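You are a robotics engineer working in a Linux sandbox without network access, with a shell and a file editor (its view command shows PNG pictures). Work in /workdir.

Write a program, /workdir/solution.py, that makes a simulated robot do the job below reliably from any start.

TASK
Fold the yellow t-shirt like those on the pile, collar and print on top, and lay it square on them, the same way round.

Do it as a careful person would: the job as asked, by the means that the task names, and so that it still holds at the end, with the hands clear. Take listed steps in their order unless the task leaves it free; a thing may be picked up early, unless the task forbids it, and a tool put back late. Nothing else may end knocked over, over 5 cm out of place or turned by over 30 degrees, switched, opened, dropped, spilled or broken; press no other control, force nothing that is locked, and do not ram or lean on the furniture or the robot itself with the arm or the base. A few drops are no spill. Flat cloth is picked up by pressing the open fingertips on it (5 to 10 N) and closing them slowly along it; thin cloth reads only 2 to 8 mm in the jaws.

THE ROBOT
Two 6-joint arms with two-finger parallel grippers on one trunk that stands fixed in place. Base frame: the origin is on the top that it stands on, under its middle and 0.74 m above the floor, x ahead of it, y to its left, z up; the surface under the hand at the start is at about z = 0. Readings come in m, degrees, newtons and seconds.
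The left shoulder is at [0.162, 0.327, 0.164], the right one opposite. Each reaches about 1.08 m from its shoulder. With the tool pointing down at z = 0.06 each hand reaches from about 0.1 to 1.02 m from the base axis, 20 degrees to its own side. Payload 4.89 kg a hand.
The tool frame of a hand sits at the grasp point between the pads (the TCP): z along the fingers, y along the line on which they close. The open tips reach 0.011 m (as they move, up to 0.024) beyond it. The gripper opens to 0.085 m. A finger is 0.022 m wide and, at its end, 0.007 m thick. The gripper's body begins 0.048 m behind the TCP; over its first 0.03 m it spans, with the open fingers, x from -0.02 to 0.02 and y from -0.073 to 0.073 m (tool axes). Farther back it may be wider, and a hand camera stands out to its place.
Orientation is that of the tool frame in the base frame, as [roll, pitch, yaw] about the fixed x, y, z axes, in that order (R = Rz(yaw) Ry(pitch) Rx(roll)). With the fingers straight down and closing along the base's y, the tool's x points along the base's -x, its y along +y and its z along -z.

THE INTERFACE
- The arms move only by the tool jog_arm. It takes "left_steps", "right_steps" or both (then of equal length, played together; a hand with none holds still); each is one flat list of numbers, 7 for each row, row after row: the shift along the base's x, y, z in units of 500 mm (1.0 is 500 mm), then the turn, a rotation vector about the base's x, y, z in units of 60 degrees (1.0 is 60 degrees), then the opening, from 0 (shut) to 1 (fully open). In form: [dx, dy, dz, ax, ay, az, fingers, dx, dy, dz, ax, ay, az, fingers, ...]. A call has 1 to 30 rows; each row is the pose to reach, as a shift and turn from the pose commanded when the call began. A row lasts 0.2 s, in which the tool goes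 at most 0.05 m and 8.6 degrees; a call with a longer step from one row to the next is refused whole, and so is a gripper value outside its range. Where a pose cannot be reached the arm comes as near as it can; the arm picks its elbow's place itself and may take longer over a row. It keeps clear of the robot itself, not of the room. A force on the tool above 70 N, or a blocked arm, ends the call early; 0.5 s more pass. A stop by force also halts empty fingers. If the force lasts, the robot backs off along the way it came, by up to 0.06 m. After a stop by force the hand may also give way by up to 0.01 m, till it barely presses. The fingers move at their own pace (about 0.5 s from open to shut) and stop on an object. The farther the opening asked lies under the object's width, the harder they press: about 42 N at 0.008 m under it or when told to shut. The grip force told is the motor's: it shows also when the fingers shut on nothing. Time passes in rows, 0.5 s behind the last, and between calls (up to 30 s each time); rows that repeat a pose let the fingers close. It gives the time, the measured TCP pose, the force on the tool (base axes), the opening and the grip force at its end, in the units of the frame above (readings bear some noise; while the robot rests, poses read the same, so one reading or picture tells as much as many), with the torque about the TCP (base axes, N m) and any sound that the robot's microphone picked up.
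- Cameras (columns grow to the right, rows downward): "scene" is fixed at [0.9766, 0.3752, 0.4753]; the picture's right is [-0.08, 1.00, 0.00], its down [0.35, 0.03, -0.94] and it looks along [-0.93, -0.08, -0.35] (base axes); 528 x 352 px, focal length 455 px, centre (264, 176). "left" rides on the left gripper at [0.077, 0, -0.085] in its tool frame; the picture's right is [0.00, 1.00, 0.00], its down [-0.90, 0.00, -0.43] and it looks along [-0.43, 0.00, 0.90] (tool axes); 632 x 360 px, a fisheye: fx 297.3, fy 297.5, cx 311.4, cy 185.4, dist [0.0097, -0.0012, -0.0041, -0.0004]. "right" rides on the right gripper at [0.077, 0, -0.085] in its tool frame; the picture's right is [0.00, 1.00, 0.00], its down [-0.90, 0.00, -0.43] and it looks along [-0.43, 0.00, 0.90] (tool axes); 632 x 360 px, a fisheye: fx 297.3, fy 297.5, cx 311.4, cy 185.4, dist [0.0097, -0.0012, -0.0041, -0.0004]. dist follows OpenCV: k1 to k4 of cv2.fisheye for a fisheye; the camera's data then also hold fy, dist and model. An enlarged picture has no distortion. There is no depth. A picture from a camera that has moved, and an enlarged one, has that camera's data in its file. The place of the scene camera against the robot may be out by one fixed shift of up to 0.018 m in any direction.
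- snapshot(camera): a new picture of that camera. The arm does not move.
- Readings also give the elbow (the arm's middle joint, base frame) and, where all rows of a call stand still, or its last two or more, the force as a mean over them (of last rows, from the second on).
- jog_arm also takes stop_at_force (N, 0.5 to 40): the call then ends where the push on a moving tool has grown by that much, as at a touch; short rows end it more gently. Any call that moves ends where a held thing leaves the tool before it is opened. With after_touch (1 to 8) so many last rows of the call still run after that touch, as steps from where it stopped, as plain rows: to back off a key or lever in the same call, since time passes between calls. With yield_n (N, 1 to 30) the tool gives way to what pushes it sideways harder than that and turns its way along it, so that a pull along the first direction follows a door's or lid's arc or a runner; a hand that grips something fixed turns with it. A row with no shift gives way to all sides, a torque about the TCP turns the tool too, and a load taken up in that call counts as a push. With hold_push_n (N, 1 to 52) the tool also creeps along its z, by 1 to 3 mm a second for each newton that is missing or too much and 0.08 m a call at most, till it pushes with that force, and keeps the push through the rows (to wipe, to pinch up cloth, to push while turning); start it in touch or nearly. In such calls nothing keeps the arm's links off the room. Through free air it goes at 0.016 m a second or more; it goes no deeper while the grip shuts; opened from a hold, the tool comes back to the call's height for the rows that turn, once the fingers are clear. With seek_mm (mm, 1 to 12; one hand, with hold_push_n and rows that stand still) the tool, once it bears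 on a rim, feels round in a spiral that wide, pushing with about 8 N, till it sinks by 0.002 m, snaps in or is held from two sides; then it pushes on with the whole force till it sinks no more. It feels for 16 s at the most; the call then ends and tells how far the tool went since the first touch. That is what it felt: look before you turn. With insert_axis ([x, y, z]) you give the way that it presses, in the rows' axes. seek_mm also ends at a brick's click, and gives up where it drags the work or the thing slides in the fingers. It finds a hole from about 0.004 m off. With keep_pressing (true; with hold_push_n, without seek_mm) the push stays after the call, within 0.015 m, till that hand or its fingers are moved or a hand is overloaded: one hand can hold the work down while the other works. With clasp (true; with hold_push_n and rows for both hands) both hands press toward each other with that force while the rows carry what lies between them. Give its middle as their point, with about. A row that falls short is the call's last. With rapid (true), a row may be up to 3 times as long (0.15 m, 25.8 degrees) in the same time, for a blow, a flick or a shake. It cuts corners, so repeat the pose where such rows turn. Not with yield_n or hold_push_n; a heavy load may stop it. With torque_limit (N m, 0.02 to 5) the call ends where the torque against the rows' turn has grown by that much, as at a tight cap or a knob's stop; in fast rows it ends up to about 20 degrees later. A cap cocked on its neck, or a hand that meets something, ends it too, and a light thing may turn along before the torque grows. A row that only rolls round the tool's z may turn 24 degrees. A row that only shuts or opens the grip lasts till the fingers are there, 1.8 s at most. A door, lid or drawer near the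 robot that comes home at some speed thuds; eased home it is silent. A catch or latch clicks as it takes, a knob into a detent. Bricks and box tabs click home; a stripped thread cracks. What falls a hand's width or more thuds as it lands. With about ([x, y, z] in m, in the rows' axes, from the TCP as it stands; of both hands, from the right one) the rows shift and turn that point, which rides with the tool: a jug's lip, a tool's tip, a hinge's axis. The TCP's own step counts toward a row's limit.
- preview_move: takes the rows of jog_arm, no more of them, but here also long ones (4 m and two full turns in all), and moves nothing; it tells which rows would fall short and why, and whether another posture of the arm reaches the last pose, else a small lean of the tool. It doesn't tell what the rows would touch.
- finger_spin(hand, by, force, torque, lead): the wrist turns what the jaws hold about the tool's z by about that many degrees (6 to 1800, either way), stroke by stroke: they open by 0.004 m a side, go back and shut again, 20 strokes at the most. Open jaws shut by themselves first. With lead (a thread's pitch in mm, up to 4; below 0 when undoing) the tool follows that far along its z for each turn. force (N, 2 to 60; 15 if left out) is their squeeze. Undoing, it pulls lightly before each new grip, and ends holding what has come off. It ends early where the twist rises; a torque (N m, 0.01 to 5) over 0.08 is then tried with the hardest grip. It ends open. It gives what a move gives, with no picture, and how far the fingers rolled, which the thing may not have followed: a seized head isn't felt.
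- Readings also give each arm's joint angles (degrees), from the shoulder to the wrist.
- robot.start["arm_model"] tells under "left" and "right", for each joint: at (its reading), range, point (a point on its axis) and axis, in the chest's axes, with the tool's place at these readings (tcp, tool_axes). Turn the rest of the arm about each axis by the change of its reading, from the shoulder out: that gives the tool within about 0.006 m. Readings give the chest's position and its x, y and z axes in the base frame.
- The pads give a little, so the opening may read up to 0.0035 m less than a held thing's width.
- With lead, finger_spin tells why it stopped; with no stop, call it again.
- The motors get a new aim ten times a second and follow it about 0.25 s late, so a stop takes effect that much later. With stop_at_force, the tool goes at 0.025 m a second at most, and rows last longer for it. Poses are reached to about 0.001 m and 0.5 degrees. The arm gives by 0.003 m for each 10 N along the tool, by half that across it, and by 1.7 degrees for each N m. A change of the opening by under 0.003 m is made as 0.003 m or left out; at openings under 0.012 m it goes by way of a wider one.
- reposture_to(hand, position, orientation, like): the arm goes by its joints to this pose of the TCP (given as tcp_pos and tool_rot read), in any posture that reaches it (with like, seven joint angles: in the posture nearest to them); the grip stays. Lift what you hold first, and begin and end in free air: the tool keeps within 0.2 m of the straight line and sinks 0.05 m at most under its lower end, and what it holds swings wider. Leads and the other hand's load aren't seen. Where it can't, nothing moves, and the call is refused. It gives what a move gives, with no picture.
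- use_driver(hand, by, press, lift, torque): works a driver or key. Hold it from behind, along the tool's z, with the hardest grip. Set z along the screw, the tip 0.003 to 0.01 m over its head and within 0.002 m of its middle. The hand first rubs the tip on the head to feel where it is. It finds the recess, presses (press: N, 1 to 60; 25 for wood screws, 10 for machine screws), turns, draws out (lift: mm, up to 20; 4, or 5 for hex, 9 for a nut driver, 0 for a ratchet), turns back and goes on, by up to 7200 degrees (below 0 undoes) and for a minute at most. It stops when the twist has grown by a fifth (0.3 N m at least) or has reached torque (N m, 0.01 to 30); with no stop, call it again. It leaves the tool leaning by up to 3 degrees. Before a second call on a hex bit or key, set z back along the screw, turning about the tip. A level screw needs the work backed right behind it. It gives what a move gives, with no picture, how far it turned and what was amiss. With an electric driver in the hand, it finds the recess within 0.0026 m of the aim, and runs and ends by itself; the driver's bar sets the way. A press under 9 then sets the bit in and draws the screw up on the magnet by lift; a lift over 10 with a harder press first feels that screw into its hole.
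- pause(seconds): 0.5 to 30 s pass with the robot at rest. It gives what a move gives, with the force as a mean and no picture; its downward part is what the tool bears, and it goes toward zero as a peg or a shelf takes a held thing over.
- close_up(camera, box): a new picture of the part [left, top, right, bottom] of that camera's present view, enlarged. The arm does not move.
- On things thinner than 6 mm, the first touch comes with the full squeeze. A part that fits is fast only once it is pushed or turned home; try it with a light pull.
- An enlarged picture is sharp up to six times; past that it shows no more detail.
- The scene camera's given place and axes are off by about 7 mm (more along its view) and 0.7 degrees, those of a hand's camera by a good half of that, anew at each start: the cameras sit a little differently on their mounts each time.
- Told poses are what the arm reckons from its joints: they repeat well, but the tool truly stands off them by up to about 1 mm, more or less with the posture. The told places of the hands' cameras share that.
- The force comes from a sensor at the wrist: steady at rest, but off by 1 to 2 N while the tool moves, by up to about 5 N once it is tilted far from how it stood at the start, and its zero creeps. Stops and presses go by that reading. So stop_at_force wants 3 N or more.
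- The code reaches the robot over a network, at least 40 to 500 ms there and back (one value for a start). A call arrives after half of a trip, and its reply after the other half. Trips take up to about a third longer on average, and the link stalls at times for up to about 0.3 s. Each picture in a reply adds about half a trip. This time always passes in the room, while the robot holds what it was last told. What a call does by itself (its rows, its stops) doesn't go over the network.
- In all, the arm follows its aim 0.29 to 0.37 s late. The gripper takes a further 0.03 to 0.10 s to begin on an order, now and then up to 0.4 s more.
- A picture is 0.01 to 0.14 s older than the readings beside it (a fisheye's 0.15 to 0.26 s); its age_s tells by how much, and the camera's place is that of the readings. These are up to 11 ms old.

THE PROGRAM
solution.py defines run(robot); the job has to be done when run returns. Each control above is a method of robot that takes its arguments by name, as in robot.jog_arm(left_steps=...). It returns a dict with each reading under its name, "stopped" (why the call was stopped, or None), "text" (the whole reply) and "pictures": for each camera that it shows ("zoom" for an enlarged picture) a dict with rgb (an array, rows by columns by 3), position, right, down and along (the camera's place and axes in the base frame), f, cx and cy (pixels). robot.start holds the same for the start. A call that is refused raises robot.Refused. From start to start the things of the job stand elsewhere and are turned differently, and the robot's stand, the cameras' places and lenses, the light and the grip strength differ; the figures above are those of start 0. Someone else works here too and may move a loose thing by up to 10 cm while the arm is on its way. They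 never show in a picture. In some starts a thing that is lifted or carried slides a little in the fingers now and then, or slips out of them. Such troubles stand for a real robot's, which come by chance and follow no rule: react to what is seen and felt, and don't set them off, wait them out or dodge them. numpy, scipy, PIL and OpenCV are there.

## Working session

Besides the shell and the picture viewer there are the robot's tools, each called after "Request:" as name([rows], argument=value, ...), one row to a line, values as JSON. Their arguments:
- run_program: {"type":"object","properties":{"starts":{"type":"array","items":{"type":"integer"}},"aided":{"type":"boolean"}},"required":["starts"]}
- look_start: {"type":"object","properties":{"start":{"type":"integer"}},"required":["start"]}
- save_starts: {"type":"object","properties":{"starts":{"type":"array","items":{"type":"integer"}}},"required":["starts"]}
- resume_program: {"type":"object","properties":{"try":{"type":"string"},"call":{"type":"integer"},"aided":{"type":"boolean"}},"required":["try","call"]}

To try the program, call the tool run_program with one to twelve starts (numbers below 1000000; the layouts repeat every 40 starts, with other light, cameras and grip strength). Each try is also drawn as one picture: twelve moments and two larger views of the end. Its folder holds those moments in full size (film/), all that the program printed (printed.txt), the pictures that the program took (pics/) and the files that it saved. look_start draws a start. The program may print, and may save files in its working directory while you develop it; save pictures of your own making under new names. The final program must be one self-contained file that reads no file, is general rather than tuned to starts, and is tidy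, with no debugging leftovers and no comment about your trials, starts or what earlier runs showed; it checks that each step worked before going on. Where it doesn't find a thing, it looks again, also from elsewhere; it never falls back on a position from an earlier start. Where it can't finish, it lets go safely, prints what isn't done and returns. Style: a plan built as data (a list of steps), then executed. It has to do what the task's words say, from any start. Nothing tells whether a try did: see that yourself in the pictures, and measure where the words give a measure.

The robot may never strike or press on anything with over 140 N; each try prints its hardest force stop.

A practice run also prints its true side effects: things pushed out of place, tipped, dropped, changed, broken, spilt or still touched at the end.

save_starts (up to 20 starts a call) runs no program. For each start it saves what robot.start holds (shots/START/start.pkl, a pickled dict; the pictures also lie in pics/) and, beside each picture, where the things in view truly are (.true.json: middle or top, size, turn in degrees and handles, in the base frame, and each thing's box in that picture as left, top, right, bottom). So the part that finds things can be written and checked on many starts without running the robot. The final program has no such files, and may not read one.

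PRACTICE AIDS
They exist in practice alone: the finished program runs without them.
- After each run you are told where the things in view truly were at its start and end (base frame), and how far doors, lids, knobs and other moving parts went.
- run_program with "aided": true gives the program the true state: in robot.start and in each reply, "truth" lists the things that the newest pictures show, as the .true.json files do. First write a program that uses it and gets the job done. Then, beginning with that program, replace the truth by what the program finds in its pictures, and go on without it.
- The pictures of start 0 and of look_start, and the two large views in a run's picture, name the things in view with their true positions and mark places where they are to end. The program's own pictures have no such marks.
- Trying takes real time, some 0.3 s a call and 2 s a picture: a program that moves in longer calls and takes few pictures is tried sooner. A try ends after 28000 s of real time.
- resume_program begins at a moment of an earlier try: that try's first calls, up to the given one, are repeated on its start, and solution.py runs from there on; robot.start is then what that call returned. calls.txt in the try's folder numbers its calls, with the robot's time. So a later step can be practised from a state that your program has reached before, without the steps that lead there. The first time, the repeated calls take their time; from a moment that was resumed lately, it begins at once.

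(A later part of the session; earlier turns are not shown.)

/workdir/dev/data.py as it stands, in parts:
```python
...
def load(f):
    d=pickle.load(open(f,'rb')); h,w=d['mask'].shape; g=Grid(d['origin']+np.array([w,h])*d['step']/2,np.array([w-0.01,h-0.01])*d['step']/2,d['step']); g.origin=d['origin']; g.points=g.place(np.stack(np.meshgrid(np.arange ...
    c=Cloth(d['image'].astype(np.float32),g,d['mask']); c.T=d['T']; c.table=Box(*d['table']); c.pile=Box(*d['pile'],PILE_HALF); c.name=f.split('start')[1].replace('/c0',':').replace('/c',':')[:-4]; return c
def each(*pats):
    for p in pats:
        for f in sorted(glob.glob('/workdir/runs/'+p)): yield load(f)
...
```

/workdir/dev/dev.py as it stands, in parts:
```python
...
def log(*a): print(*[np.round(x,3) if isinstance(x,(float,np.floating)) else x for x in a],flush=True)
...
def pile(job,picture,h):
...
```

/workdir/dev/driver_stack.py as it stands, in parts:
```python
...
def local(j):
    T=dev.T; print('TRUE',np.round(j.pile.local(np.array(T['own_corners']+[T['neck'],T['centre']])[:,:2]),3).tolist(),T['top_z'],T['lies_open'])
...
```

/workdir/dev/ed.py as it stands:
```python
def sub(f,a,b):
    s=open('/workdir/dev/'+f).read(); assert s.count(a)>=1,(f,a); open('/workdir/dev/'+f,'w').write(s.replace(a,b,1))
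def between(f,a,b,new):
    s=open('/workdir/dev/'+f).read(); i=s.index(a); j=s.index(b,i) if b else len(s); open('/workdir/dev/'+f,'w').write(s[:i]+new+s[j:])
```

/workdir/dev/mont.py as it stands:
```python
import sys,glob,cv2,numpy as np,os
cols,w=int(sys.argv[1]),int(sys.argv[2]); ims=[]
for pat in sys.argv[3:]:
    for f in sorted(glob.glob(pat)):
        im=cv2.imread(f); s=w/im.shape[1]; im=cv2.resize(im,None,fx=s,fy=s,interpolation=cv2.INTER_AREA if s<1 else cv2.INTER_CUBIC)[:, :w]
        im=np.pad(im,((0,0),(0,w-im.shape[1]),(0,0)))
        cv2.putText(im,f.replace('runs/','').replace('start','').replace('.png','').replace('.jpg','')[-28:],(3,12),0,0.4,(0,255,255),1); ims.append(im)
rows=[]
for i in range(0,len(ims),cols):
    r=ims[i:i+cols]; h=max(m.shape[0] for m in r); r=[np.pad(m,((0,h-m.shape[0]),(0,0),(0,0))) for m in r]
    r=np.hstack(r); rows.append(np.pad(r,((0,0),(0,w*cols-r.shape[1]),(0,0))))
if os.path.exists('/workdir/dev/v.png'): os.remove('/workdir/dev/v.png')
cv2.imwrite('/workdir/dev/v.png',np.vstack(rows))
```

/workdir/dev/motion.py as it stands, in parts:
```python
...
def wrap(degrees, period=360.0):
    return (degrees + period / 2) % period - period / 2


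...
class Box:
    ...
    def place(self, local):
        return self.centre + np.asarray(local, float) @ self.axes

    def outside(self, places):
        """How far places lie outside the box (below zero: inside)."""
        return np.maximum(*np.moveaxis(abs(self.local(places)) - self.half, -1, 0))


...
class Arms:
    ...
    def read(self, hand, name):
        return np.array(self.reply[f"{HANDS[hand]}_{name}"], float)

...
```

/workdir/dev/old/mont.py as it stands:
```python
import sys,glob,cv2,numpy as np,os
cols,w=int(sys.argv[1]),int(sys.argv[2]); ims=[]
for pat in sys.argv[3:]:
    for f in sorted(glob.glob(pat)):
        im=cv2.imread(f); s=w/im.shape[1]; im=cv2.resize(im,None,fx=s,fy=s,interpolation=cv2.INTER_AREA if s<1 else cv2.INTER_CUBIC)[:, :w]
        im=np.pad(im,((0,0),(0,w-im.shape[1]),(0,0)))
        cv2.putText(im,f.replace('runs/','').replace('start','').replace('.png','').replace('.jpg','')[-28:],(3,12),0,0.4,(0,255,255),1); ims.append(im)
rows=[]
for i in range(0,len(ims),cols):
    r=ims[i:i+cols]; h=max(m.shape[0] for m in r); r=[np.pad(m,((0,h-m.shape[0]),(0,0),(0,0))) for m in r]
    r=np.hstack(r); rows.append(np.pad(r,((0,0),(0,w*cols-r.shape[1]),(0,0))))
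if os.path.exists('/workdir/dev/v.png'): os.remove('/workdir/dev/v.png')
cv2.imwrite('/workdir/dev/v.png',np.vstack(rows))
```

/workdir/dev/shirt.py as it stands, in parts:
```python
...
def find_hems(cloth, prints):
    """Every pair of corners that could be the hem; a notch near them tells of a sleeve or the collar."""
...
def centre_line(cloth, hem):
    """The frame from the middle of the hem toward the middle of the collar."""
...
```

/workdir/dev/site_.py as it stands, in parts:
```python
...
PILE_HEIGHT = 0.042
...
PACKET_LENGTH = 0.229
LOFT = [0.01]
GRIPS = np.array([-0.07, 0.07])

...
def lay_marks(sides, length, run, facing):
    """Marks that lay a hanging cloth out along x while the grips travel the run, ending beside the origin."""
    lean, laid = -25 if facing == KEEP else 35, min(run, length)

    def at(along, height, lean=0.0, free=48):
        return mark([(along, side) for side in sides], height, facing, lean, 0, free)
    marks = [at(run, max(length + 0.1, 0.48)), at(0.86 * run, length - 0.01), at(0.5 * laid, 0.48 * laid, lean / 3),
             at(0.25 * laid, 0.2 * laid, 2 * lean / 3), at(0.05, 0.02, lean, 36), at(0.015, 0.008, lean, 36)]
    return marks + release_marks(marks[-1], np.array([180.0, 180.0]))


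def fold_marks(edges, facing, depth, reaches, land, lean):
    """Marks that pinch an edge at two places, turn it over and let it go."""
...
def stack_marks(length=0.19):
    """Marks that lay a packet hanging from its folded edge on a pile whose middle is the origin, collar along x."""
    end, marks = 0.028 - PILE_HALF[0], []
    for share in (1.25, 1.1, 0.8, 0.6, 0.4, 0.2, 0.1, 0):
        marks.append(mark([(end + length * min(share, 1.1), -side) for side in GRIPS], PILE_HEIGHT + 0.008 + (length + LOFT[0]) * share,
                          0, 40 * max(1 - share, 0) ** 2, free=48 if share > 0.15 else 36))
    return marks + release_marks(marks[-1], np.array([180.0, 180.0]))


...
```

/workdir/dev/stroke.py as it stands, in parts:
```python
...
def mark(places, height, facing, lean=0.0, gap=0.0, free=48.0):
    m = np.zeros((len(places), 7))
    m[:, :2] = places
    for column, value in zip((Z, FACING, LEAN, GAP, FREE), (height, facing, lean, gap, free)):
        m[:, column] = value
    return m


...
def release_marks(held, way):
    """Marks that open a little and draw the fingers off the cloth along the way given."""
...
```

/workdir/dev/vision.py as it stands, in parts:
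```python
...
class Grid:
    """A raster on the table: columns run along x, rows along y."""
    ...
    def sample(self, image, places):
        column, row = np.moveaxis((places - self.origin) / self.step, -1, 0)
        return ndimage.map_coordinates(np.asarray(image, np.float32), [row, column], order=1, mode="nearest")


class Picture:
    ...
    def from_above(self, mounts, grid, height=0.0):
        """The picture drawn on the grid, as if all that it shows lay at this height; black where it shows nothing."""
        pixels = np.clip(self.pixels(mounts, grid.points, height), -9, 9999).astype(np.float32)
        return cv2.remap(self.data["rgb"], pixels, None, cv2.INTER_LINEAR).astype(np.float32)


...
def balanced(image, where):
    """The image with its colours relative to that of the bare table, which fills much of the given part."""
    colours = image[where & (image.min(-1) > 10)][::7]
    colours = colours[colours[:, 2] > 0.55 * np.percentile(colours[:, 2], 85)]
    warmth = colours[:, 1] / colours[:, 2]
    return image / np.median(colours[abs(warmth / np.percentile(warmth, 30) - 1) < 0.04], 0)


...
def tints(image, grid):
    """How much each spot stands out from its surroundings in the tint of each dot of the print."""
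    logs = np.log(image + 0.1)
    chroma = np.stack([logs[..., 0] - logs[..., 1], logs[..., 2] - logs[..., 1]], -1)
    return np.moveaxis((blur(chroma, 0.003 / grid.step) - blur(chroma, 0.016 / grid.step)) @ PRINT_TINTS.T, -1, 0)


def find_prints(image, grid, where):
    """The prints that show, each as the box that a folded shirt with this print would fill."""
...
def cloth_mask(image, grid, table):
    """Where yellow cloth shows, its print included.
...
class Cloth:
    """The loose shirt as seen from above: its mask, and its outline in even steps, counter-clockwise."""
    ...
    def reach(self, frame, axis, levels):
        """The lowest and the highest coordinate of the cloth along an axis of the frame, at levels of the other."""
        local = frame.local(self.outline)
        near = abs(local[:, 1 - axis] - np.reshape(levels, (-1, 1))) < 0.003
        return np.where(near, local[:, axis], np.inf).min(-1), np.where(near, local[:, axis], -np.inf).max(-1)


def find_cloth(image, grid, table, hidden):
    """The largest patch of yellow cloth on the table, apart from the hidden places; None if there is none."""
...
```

View /workdir/runs/027_start484/film.png

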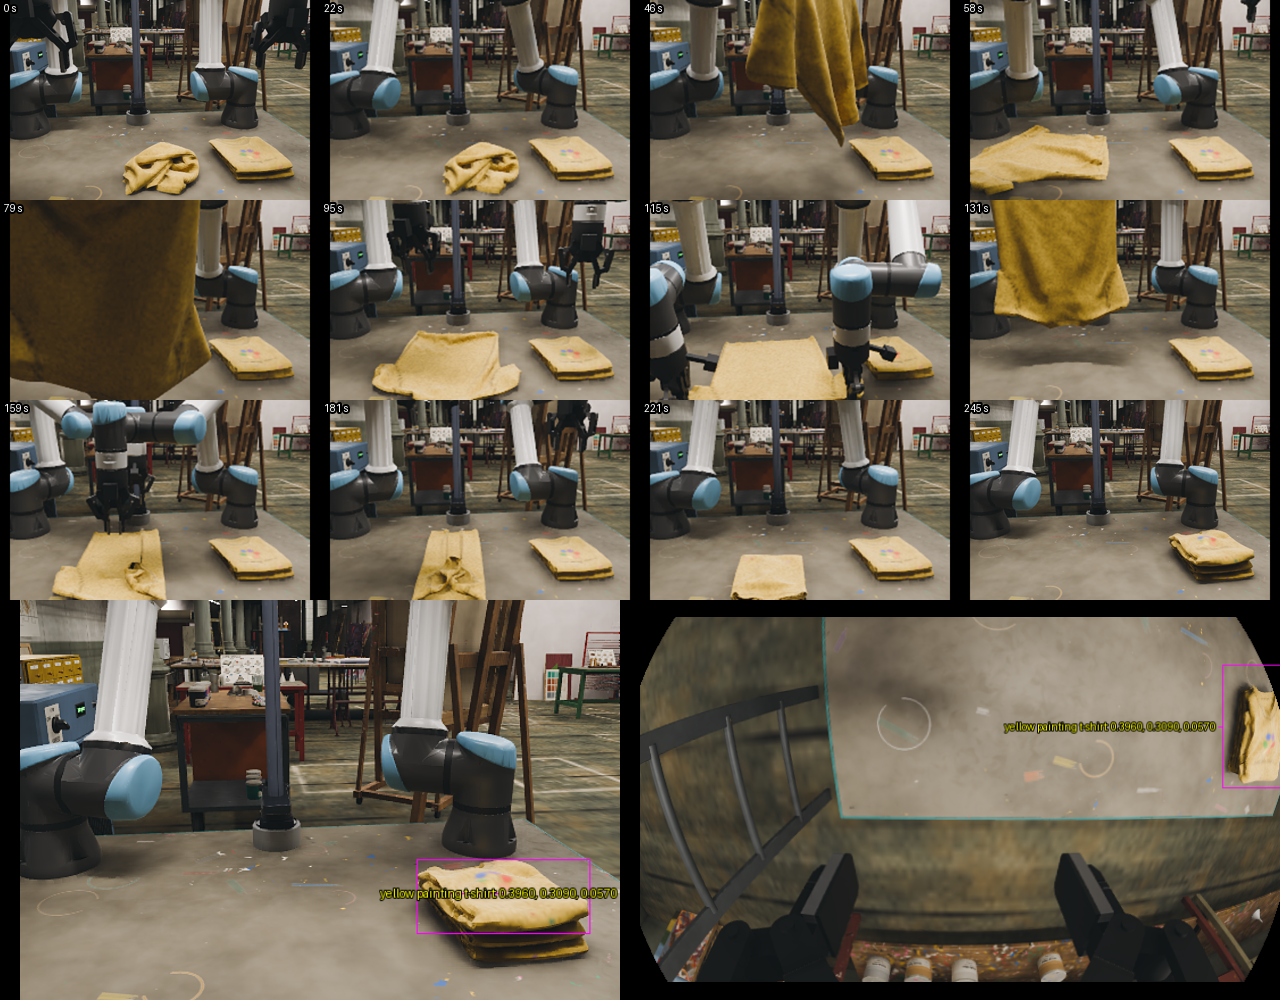

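View /workdir/dev/v.png

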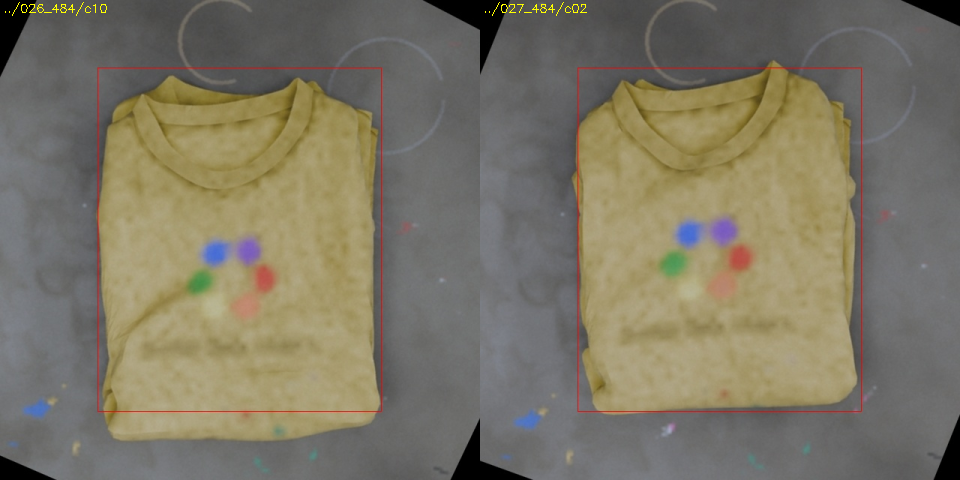

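```bash
cd /workdir/dev; python3 - <<'E'
from ed import *
between('site_.py',"    end, marks = 0.028 - PILE_HALF[0], []","    return marks + release_marks(marks[-1], np.array([180.0, 180.0]))\n\n\ndef carry",'''    end, marks = 0.028 - PILE_HALF[0], []
    for share in (1.3, 1.05, 0.8, 0.6, 0.4, 0.2, 0.1, 0):
        places = [(end + (length + 0.04) * min(share, 1.05), -side) for side in GRIPS]
        marks.append(mark(places, PILE_HEIGHT + 0.012 + (length - 0.005) * share, 0, 40 * max(1 - share, 0) ** 2,
                          free=48 if share > 0.15 else 36))
''')
sub('site_.py',"LOFT = [0.01]\n","")
import re,numpy as np
T={481:(0.329,0.319,122),483:(0.314,0.291,122),484:(0.374,0.312,94),485:(0.329,0.267,82),486:(0.455,0.191,120),487:(0.477,0.311,121),488:(0.339,0.266,65),489:(0.267,-0.203,-93),490:(0.321,0.283,66),492:(0.38,0.265,123),494:(0.336,0.268,58),502:(0.195,0.168,93)}
np.set_printoptions(precision=1,suppress=True,linewidth=200)
for k,t in T.items():
    E=np.array([[float(x) for x in m] for m in re.findall(r'(?:pile|PILE \d+) \[ *(\S+) +(\S+) *\] (\S+)',open(f'/workdir/runs/026_start{k}/log.txt').read())])
    a=(E[:,2]-t[2]-90+180)%360-180; h=np.radians(t[2]+90); d=(E[:,:2]-t[:2])@np.array([[np.cos(h),-np.sin(h)],[np.sin(h),np.cos(h)]])*1000
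    print(k,'ang',a.mean().round(1),a.std().round(1),a[-1].round(1),'pos',d.mean(0),d.std(0),d[-1])
E
```

```text
481 ang 0.4 1.1 -0.4 pos [-0.4  3.7] [0.6 1.3] [-1.   4.1]
483 ang 0.6 1.5 -2.0 pos [0.1 3.5] [0.6 0.6] [-0.6  2.8]
484 ang 2.3 0.1 2.5 pos [-2.9  4.2] [0.4 0.9] [-3.7  4.3]
485 ang 1.0 0.2 1.4 pos [-4.  5.] [0.4 1.1] [-4.8  5.4]
486 ang 1.1 0.8 2.0 pos [-3.3  2.6] [0.8 0.9] [-4.7  3.9]
487 ang 0.6 0.0 0.6 pos [-1.7  1. ] [0. 0.] [-1.7  1. ]
488 ang -1.1 0.0 -1.1 pos [-1.7  3.6] [0. 0.] [-1.7  3.6]
489 ang 0.8 0.2 1.0 pos [-1.1  2.8] [0.8 0.9] [-0.1  1. ]
490 ang 0.3 0.5 1.0 pos [-3.2  2.6] [0.4 1.1] [-3.9  3.8]
492 ang 1.5 1.5 -0.6 pos [-1.4  2.8] [0.2 0.9] [-1.1  1.9]
494 ang 0.2 0.2 0.0 pos [-2.6  2.2] [0.2 0.4] [-2.4  2. ]
502 ang -0.7 0.3 -1.0 pos [-2.8  4.7] [0.  0.5] [-2.8  4.2]
```

Request:
resume_program(try="026_start484", call=83, aided=true)

```text
start 484: the program ran to its end; ended at 247 s after 11 calls; force stops 0; side effects: none; picture: runs/028_start484/film.png
truly, at the start (base frame, m): yellow painting t-shirt middle [0.406, 0.05, 0.026], its own corners (two of the hem, then the upper outer ends) [[0.387, 0.047, 0.001], [0.444, 0.013, 0.001], [0.481, -0.009, 0.005], [0.313, 0.083, 0.001]], the middle of its top edge [0.461, -0.051, 0.001], 24% lying open; folded yellow t-shirt middle [0.374, 0.312, 0.031], turned 94.0 degrees; folded yellow t-shirt middle [0.372, 0.318, 0.01], turned 91.0 degrees
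truly, at the end (base frame, m): yellow painting t-shirt middle [0.387, 0.31, 0.057], its own corners (two of the hem, then the upper outer ends) [[0.32, 0.244, 0.053], [0.284, 0.362, 0.046], [0.358, 0.339, 0.057], [0.378, 0.283, 0.046]], the middle of its top edge [0.275, 0.282, 0.043], 27% lying open
```

```bash
cd /workdir/runs; grep TRUE 028_start484/log.txt;  grep '^  \[' 028_start484/log.txt | tail -4 | cut -c1-150; cd ../dev; python3 mont.py 2 480 ../runs/027_start484/c02.jpg ../runs/028_start484/c02.jpg
```

```text
TRUE [[0.064, 0.057], [0.087, -0.064], [0.016, -0.033], [0.002, 0.025], [0.105, 0.015], [-0.01, -0.001]] 0.084 0.27
  [71s t=236.3] l:[0.222, 0.361, 0.318] F[-0.7, -2.2, 1.7] w0.006 g25.1 r:[0.229, 0.219, 0.319] F[0.3, 0.6, -0.4] w0.0072 g25.1 
  [103s t=240.7] l:[0.466, 0.388, 0.076] F[-1.8, -2.4, 2.8] w0.006 g25.1 r:[0.481, 0.246, 0.078] F[-1.8, 1.3, 1.5] w0.0072 g25.1 
  [113s t=243.1] l:[0.503, 0.395, 0.203] F[-1.4, -1.4, 1.6] w0.024 g0.0 r:[0.517, 0.25, 0.202] F[-0.4, -0.1, 0.2] w0.0244 g0.0 
  [115s t=246.1] l:[0.344, 0.214, 0.52] F[1.0, 0.7, -0.8] w0.0852 g0.0 r:[0.42, -0.42, 0.419] F[0.2, 0.1, 0.4] w0.0852 g0.0 
```

View /workdir/dev/v.png

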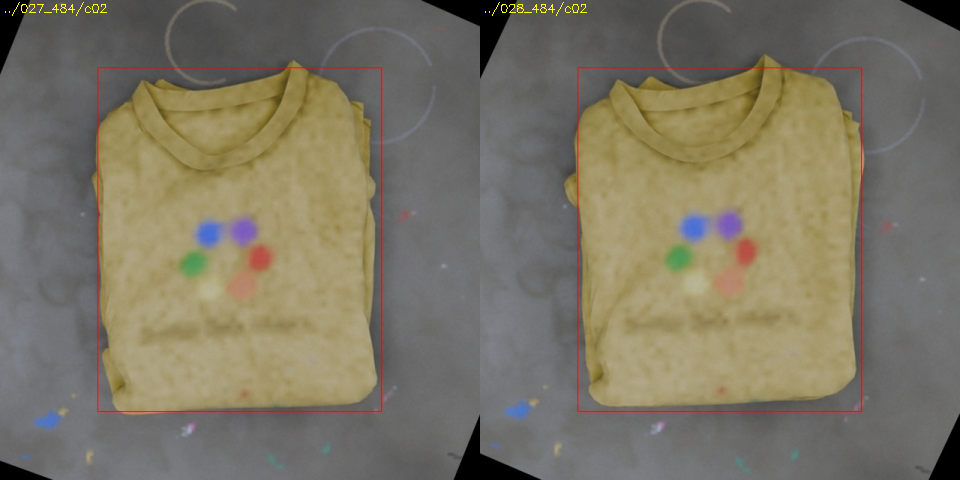

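```bash
cd /workdir/dev; cat > t22.py <<'E'
from data import *
np.set_printoptions(precision=0,suppress=True,linewidth=200)
for d in sorted(glob.glob('/workdir/runs/02[36]_*/')):
    if len(glob.glob(d+'p[0-9]*.pkl'))<2: continue
    cs=[load(f) for f in sorted(glob.glob(d+'c[0-9]*.pkl'))[-4:]]
    cs=[Cloth(c.image,c.grid,c.mask&cloth_mask(c.image,c.grid,c.table)) for c in cs]
    h=max(find_hems(cs[0],[]),key=lambda h:h.likeness); s=centre_line(cs[0],h); print(d[-10:],round(h.fit,2),round(h.width,3),'skew',round(wrap(s.angle-h.frame.angle),1), 'flat',*(1000*np.array(cs[0].reach(s,Y,(0.03,0.12,0.21,0.3)))))
    lo,hi=cs[2].reach(s,Y,np.arange(0.02,0.41,0.04)); L=s.local(cs[2].outline); print('   strip',lo*1000,hi*1000,L.min(0)*1000,L.max(0)*1000)
    L=s.local(cs[3].outline); lo,hi=cs[3].reach(s,Y,np.arange(0.22,0.41,0.045)); print('   packet',lo*1000,hi*1000,*(1000*np.array(cs[3].reach(s,X,(-0.07,0,0.07)))),L.min(0)*1000,L.max(0)*1000)
E
python3 t22.py
```

```text
3_start48/ 0.91 0.308 skew -0.9 flat [-153. -154. -153. -226.] [155. 155. 151. 192.]
   strip [-92. -94. -94. -93. -92. -91. -88. -91. -92. -90.] [101. 106. 107. 107. 108. 107. 103. 103. 103.  99.] [-16. -94.] [429. 108.]
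   packet [-100.  -99. -100.  -97.  -92.] [105. 106. 105. 102.  98.] [204. 198. 206.] [407. 417. 405.] [ 198. -101.] [424. 108.]
3_start94/ 0.92 0.299 skew 2.4 flat [-146. -159. -159. -205.] [163. 156. 153. 204.]
   strip [-87. -88. -91. -93. -95. -96. -96. -95. -97. -96.] [95. 96. 96. 95. 94. 94. 93. 91. 88. 82.] [ -17. -100.] [432.  97.]
   packet [ -98.  -98.  -98. -103.  -88.] [94. 96. 97. 97. 96.] [209. 204. 206.] [413. 417. 411.] [ 203. -104.] [426.  97.]
_start483/ 0.93 0.313 skew 3.1 flat [-156. -161. -165. -208.] [160. 157. 153. 197.]
   strip [-93. -93. -94. -95. -95. -92. -91. -93. -94. -94.] [94. 93. 90. 88. 86. 85. 82. 80. 80. 76.] [-18. -95.] [431.  95.]
   packet [-102. -100.  -99.  -98.  -93.] [83. 84. 86. 90. 75.] [202. 202. 202.] [412. 412. 407.] [ 201. -102.] [425.  94.]
_start484/ 0.93 0.317 skew 1.4 flat [-162. -163. -165. -209.] [157. 156. 153. 202.]
   strip [-93. -95. -95. -93. -92. -92. -91. -91. -92. -90.] [83. 85. 86. 86. 86. 86. 86. 86. 87. 85.] [-11. -95.] [431.  87.]
   packet [-95. -99. -99. -98. -94.] [86. 85. 85. 84. 87.] [210. 205. 205.] [414. 412. 415.] [ 204. -100.] [424.  88.]
_start486/ 0.94 0.309 skew 2.8 flat [-157. -158. -158. -198.] [157. 159. 157. 202.]
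   strip [-82. -85. -88. -89. -88. -88. -85. -83. -85. -82.] [85. 88. 90. 91. 92. 92. 92. 93. 93. 91.] [-11. -89.] [430.  93.]
   packet [-94. -92. -91. -91. -85.] [90. 88. 88. 87. 84.] [209. 207. 209.] [417. 409. 416.] [207. -94.] [423.  90.]
_start489/ 0.95 0.316 skew 0.1 flat [-158. -161. -164. -195.] [159. 157. 157. 197.]
   strip [-87. -89. -91. -92. -94. -93. -92. -93. -93. -92.] [82. 84. 85. 86. 85. 85. 82. 81. 80. 80.] [-16. -94.] [417.  86.]
   packet [-92. -89. -89. -93. -68.] [85. 85. 85. 84. 71.] [191. 190. 191.] [397. 396. 399.] [190. -95.] [412.  87.]
_start492/ 0.94 0.307 skew -2.6 flat [-155. -154. -151. -168.] [162. 168. 173. 215.]
   strip [-86. -93. -92. -90. -88. -87. -84. -88. -94. -91.] [89. 92. 93. 94. 92. 91. 90. 88. 86. 84.] [-30. -94.] [416.  94.]
   packet [-90. -93. -93. -92. -67.] [96. 94. 90. 88. 78.] [196. 191. 191.] [397. 395. 399.] [189. -93.] [411.  96.]
_start494/ 0.92 0.306 skew -0.6 flat [-155. -159. -163. -202.] [165. 162. 157. 183.]
   strip [-87. -89. -91. -91. -88. -85. -83. -83. -81. -80.] [84. 86. 86. 85. 84. 84. 83. 83. 83. 82.] [-13. -91.] [415.  86.]
   packet [-87. -87. -84. -85. -71.] [86. 86. 86. 87. 71.] [192. 189. 191.] [400. 396. 398.] [189. -88.] [412.  88.]
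```

```bash
cd /workdir/dev; cat > t23.py <<'E'
from data import *
np.set_printoptions(precision=0,suppress=True,linewidth=200)
for f in sorted(glob.glob('/workdir/runs/02[3-9]_*/p[0-9]*.pkl')):
    d=pickle.load(open(f,'rb')); pile=Box(*d['pile'],PILE_HALF); tb=Box(*d['table']); P=Picture(d['data'],d['hand']); top=d['T'] is not None and d['T']['centre'][2]>0.04
    g=Grid(pile.centre,0.22,0.001); c=find_cloth(P.from_above(d['mounts'],g,0.055 if top else 0.03),g,tb,pile.outside(g.points)>0.06)
    pr=find_prints(balanced(P.from_above(d['mounts'],g,0.078 if top else 0.04),tb.outside(g.points)<0),g,c.mask); b=pr[0]
    L=pile.local(c.outline); print(f[14:],'TOP' if top else '   ',len(pr),pile.local(b.centre)*1000,round(wrap(b.angle-pile.angle),1),'ext',L.min(0)*1000,L.max(0)*1000,'sides',*(1000*np.median(c.reach(pile,Y,np.linspace(-0.08,0.06,8)),1)).round(),'ends',*(1000*np.median(c.reach(pile,X,np.linspace(-0.07,0.07,8)),1)).round(),'cam',pile.local(P.data['position'][:2])*1000)
E
python3 t23.py
```

```text
023_start48/p10.pkl     1 [-0. -0.] -1.2 ext [-113.  -98.] [112.  87.] sides -93.0 86.0 ends -111.0 103.0 cam [ 5. 57.]
023_start48/p11.pkl TOP 1 [19. -2.] 3.2 ext [-124. -105.] [131. 105.] sides -102.0 103.0 ends -118.0 122.0 cam [-52. -24.]
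023_start94/p09.pkl     1 [0. 0.] -0.2 ext [-110.  -92.] [112.  90.] sides -91.0 87.0 ends -109.0 104.0 cam [-3. 58.]
023_start94/p10.pkl TOP 1 [11.  3.] -0.7 ext [-112. -105.] [126. 108.] sides -103.0 99.0 ends -110.0 120.0 cam [-5. 56.]
026_start483/p14.pkl     1 [1. 1.] 2.5 ext [-110.  -95.] [114.  93.] sides -92.0 87.0 ends -109.0 104.0 cam [47. 32.]
026_start483/p15.pkl TOP 1 [ 2. -6.] -3.9 ext [-125. -106.] [112.  96.] sides -103.0 94.0 ends -123.0 107.0 cam [48. 31.]
026_start484/p09.pkl     1 [-1. -0.] -2.4 ext [-114. -100.] [113.  87.] sides -93.0 86.0 ends -112.0 103.0 cam [25. 51.]
026_start484/p10.pkl TOP 1 [-6.  7.] 2.9 ext [-135.  -94.] [109.  95.] sides -90.0 92.0 ends -134.0 101.0 cam [24. 52.]
026_start486/p09.pkl     1 [ 1. -0.] -1.2 ext [-111.  -99.] [113.  88.] sides -93.0 87.0 ends -110.0 104.0 cam [51. 24.]
026_start486/p10.pkl TOP 1 [-2.  0.] -2.0 ext [-131. -101.] [110. 103.] sides -97.0 96.0 ends -128.0 102.0 cam [51. 25.]
026_start489/p10.pkl     2 [-0. -0.] -0.5 ext [-111. -101.] [112.  91.] sides -94.0 88.0 ends -110.0 104.0 cam [ 41. -37.]
026_start489/p11.pkl TOP 1 [-7. -5.] -6.1 ext [-130. -108.] [109.  95.] sides -106.0 91.0 ends -127.0 102.0 cam [ 55. -13.]
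026_start492/p12.pkl     1 [ 0. -0.] 0.5 ext [-110.  -97.] [112.  90.] sides -93.0 86.0 ends -109.0 103.0 cam [48. 30.]
026_start492/p13.pkl TOP 1 [ 15. -16.] -5.1 ext [-120.  -95.] [126. 103.] sides -94.0 93.0 ends -118.0 115.0 cam [47. 29.]
026_start494/p10.pkl     1 [-1.  0.] 1.2 ext [-113.  -95.] [112.  91.] sides -92.0 86.0 ends -111.0 103.0 cam [-3. 57.]
026_start494/p11.pkl TOP 1 [1. 6.] 4.1 ext [-129.  -89.] [111.  97.] sides -88.0 92.0 ends -127.0 102.0 cam [-3. 56.]
027_start484/p01.pkl     1 [ 0. -0.] 1.2 ext [-111.  -95.] [114.  92.] sides -93.0 86.0 ends -109.0 104.0 cam [23. 53.]
027_start484/p02.pkl TOP 1 [ 7. 11.] 3.6 ext [-118.  -92.] [119.  98.] sides -90.0 94.0 ends -113.0 105.0 cam [22. 53.]
028_start484/p01.pkl     1 [-0.  0.] -1.9 ext [-114.  -99.] [113.  87.] sides -93.0 86.0 ends -112.0 103.0 cam [24. 52.]
028_start484/p02.pkl TOP 1 [11.  8.] 4.5 ext [-113.  -97.] [123. 104.] sides -92.0 92.0 ends -111.0 108.0 cam [24. 52.]
```

```bash
cd /workdir/dev; cat > t24.py <<'E'
from data import *
np.set_printoptions(precision=2,suppress=True,linewidth=200)
R=[]
for c in each(*sys.argv[1:]) if (sys:=__import__('sys')) else 0:
    maps=None
    for b in find_prints(c.image,c.grid,c.mask):
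        maps=tints(c.image,c.grid) if maps is None else maps; s=np.array([c.grid.sample(maps[k],b.place(PRINT_DOTS[k]-(PRINT_BEHIND_MIDDLE,0))[None])[0] for k in range(4)])
        print(f'{s.min():.3f}',c.name,s,'inside',c.grid.sample(c.mask,b.place(PRINT_DOTS-(PRINT_BEHIND_MIDDLE,0))))
E
export OMP_NUM_THREADS=1; (python3 t24.py '026*/c*.pkl' & python3 t24.py '02[23]*/c*.pkl'; wait) | sort -n | awk 'NR<12||NR%8==0'
```

```text
0.066 46:4 [0.31 0.09 0.07 0.25] inside [1. 1. 1. 1.]
0.067 94:4 [1.01 0.9  0.07 0.3 ] inside [1. 1. 1. 1.]
0.070 492:4 [0.28 0.07 0.12 0.08] inside [0. 0. 1. 0.]
0.083 133:4 [1.03 0.25 0.08 0.21] inside [1. 1. 1. 1.]
0.202 492:2 [0.44 0.9  0.2  0.26] inside [1. 1. 1. 1.]
0.320 90:2 [1.29 1.11 0.32 0.52] inside [1. 1. 1. 1.]
0.399 48:5 [0.75 0.59 0.4  0.51] inside [1. 1. 1. 1.]
0.417 96:7 [1.22 1.22 0.42 0.66] inside [0. 0. 0. 1.]
0.422 51:8 [0.58 0.56 0.44 0.42] inside [1. 1. 1. 1.]
0.430 51:2 [0.63 0.59 0.44 0.43] inside [1. 1. 1. 1.]
0.451 46:4 [1.42 1.34 0.45 0.71] inside [1. 1. 1. 1.]
0.480 134:3 [1.26 1.18 0.48 0.7 ] inside [1. 1. 1. 1.]
0.538 43:6 [0.87 0.85 0.62 0.54] inside [1. 1. 1. 1.]
0.581 92:5 [0.91 0.88 0.64 0.58] inside [1. 1. 1. 1.]
0.604 48:2 [1.03 1.01 0.6  0.69] inside [1. 1. 1. 1.]
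0.614 87:2 [1.05 1.07 0.61 0.74] inside [1. 1. 1. 1.]
0.633 131:7 [1.01 1.   0.63 0.68] inside [1. 1. 1. 1.]
```

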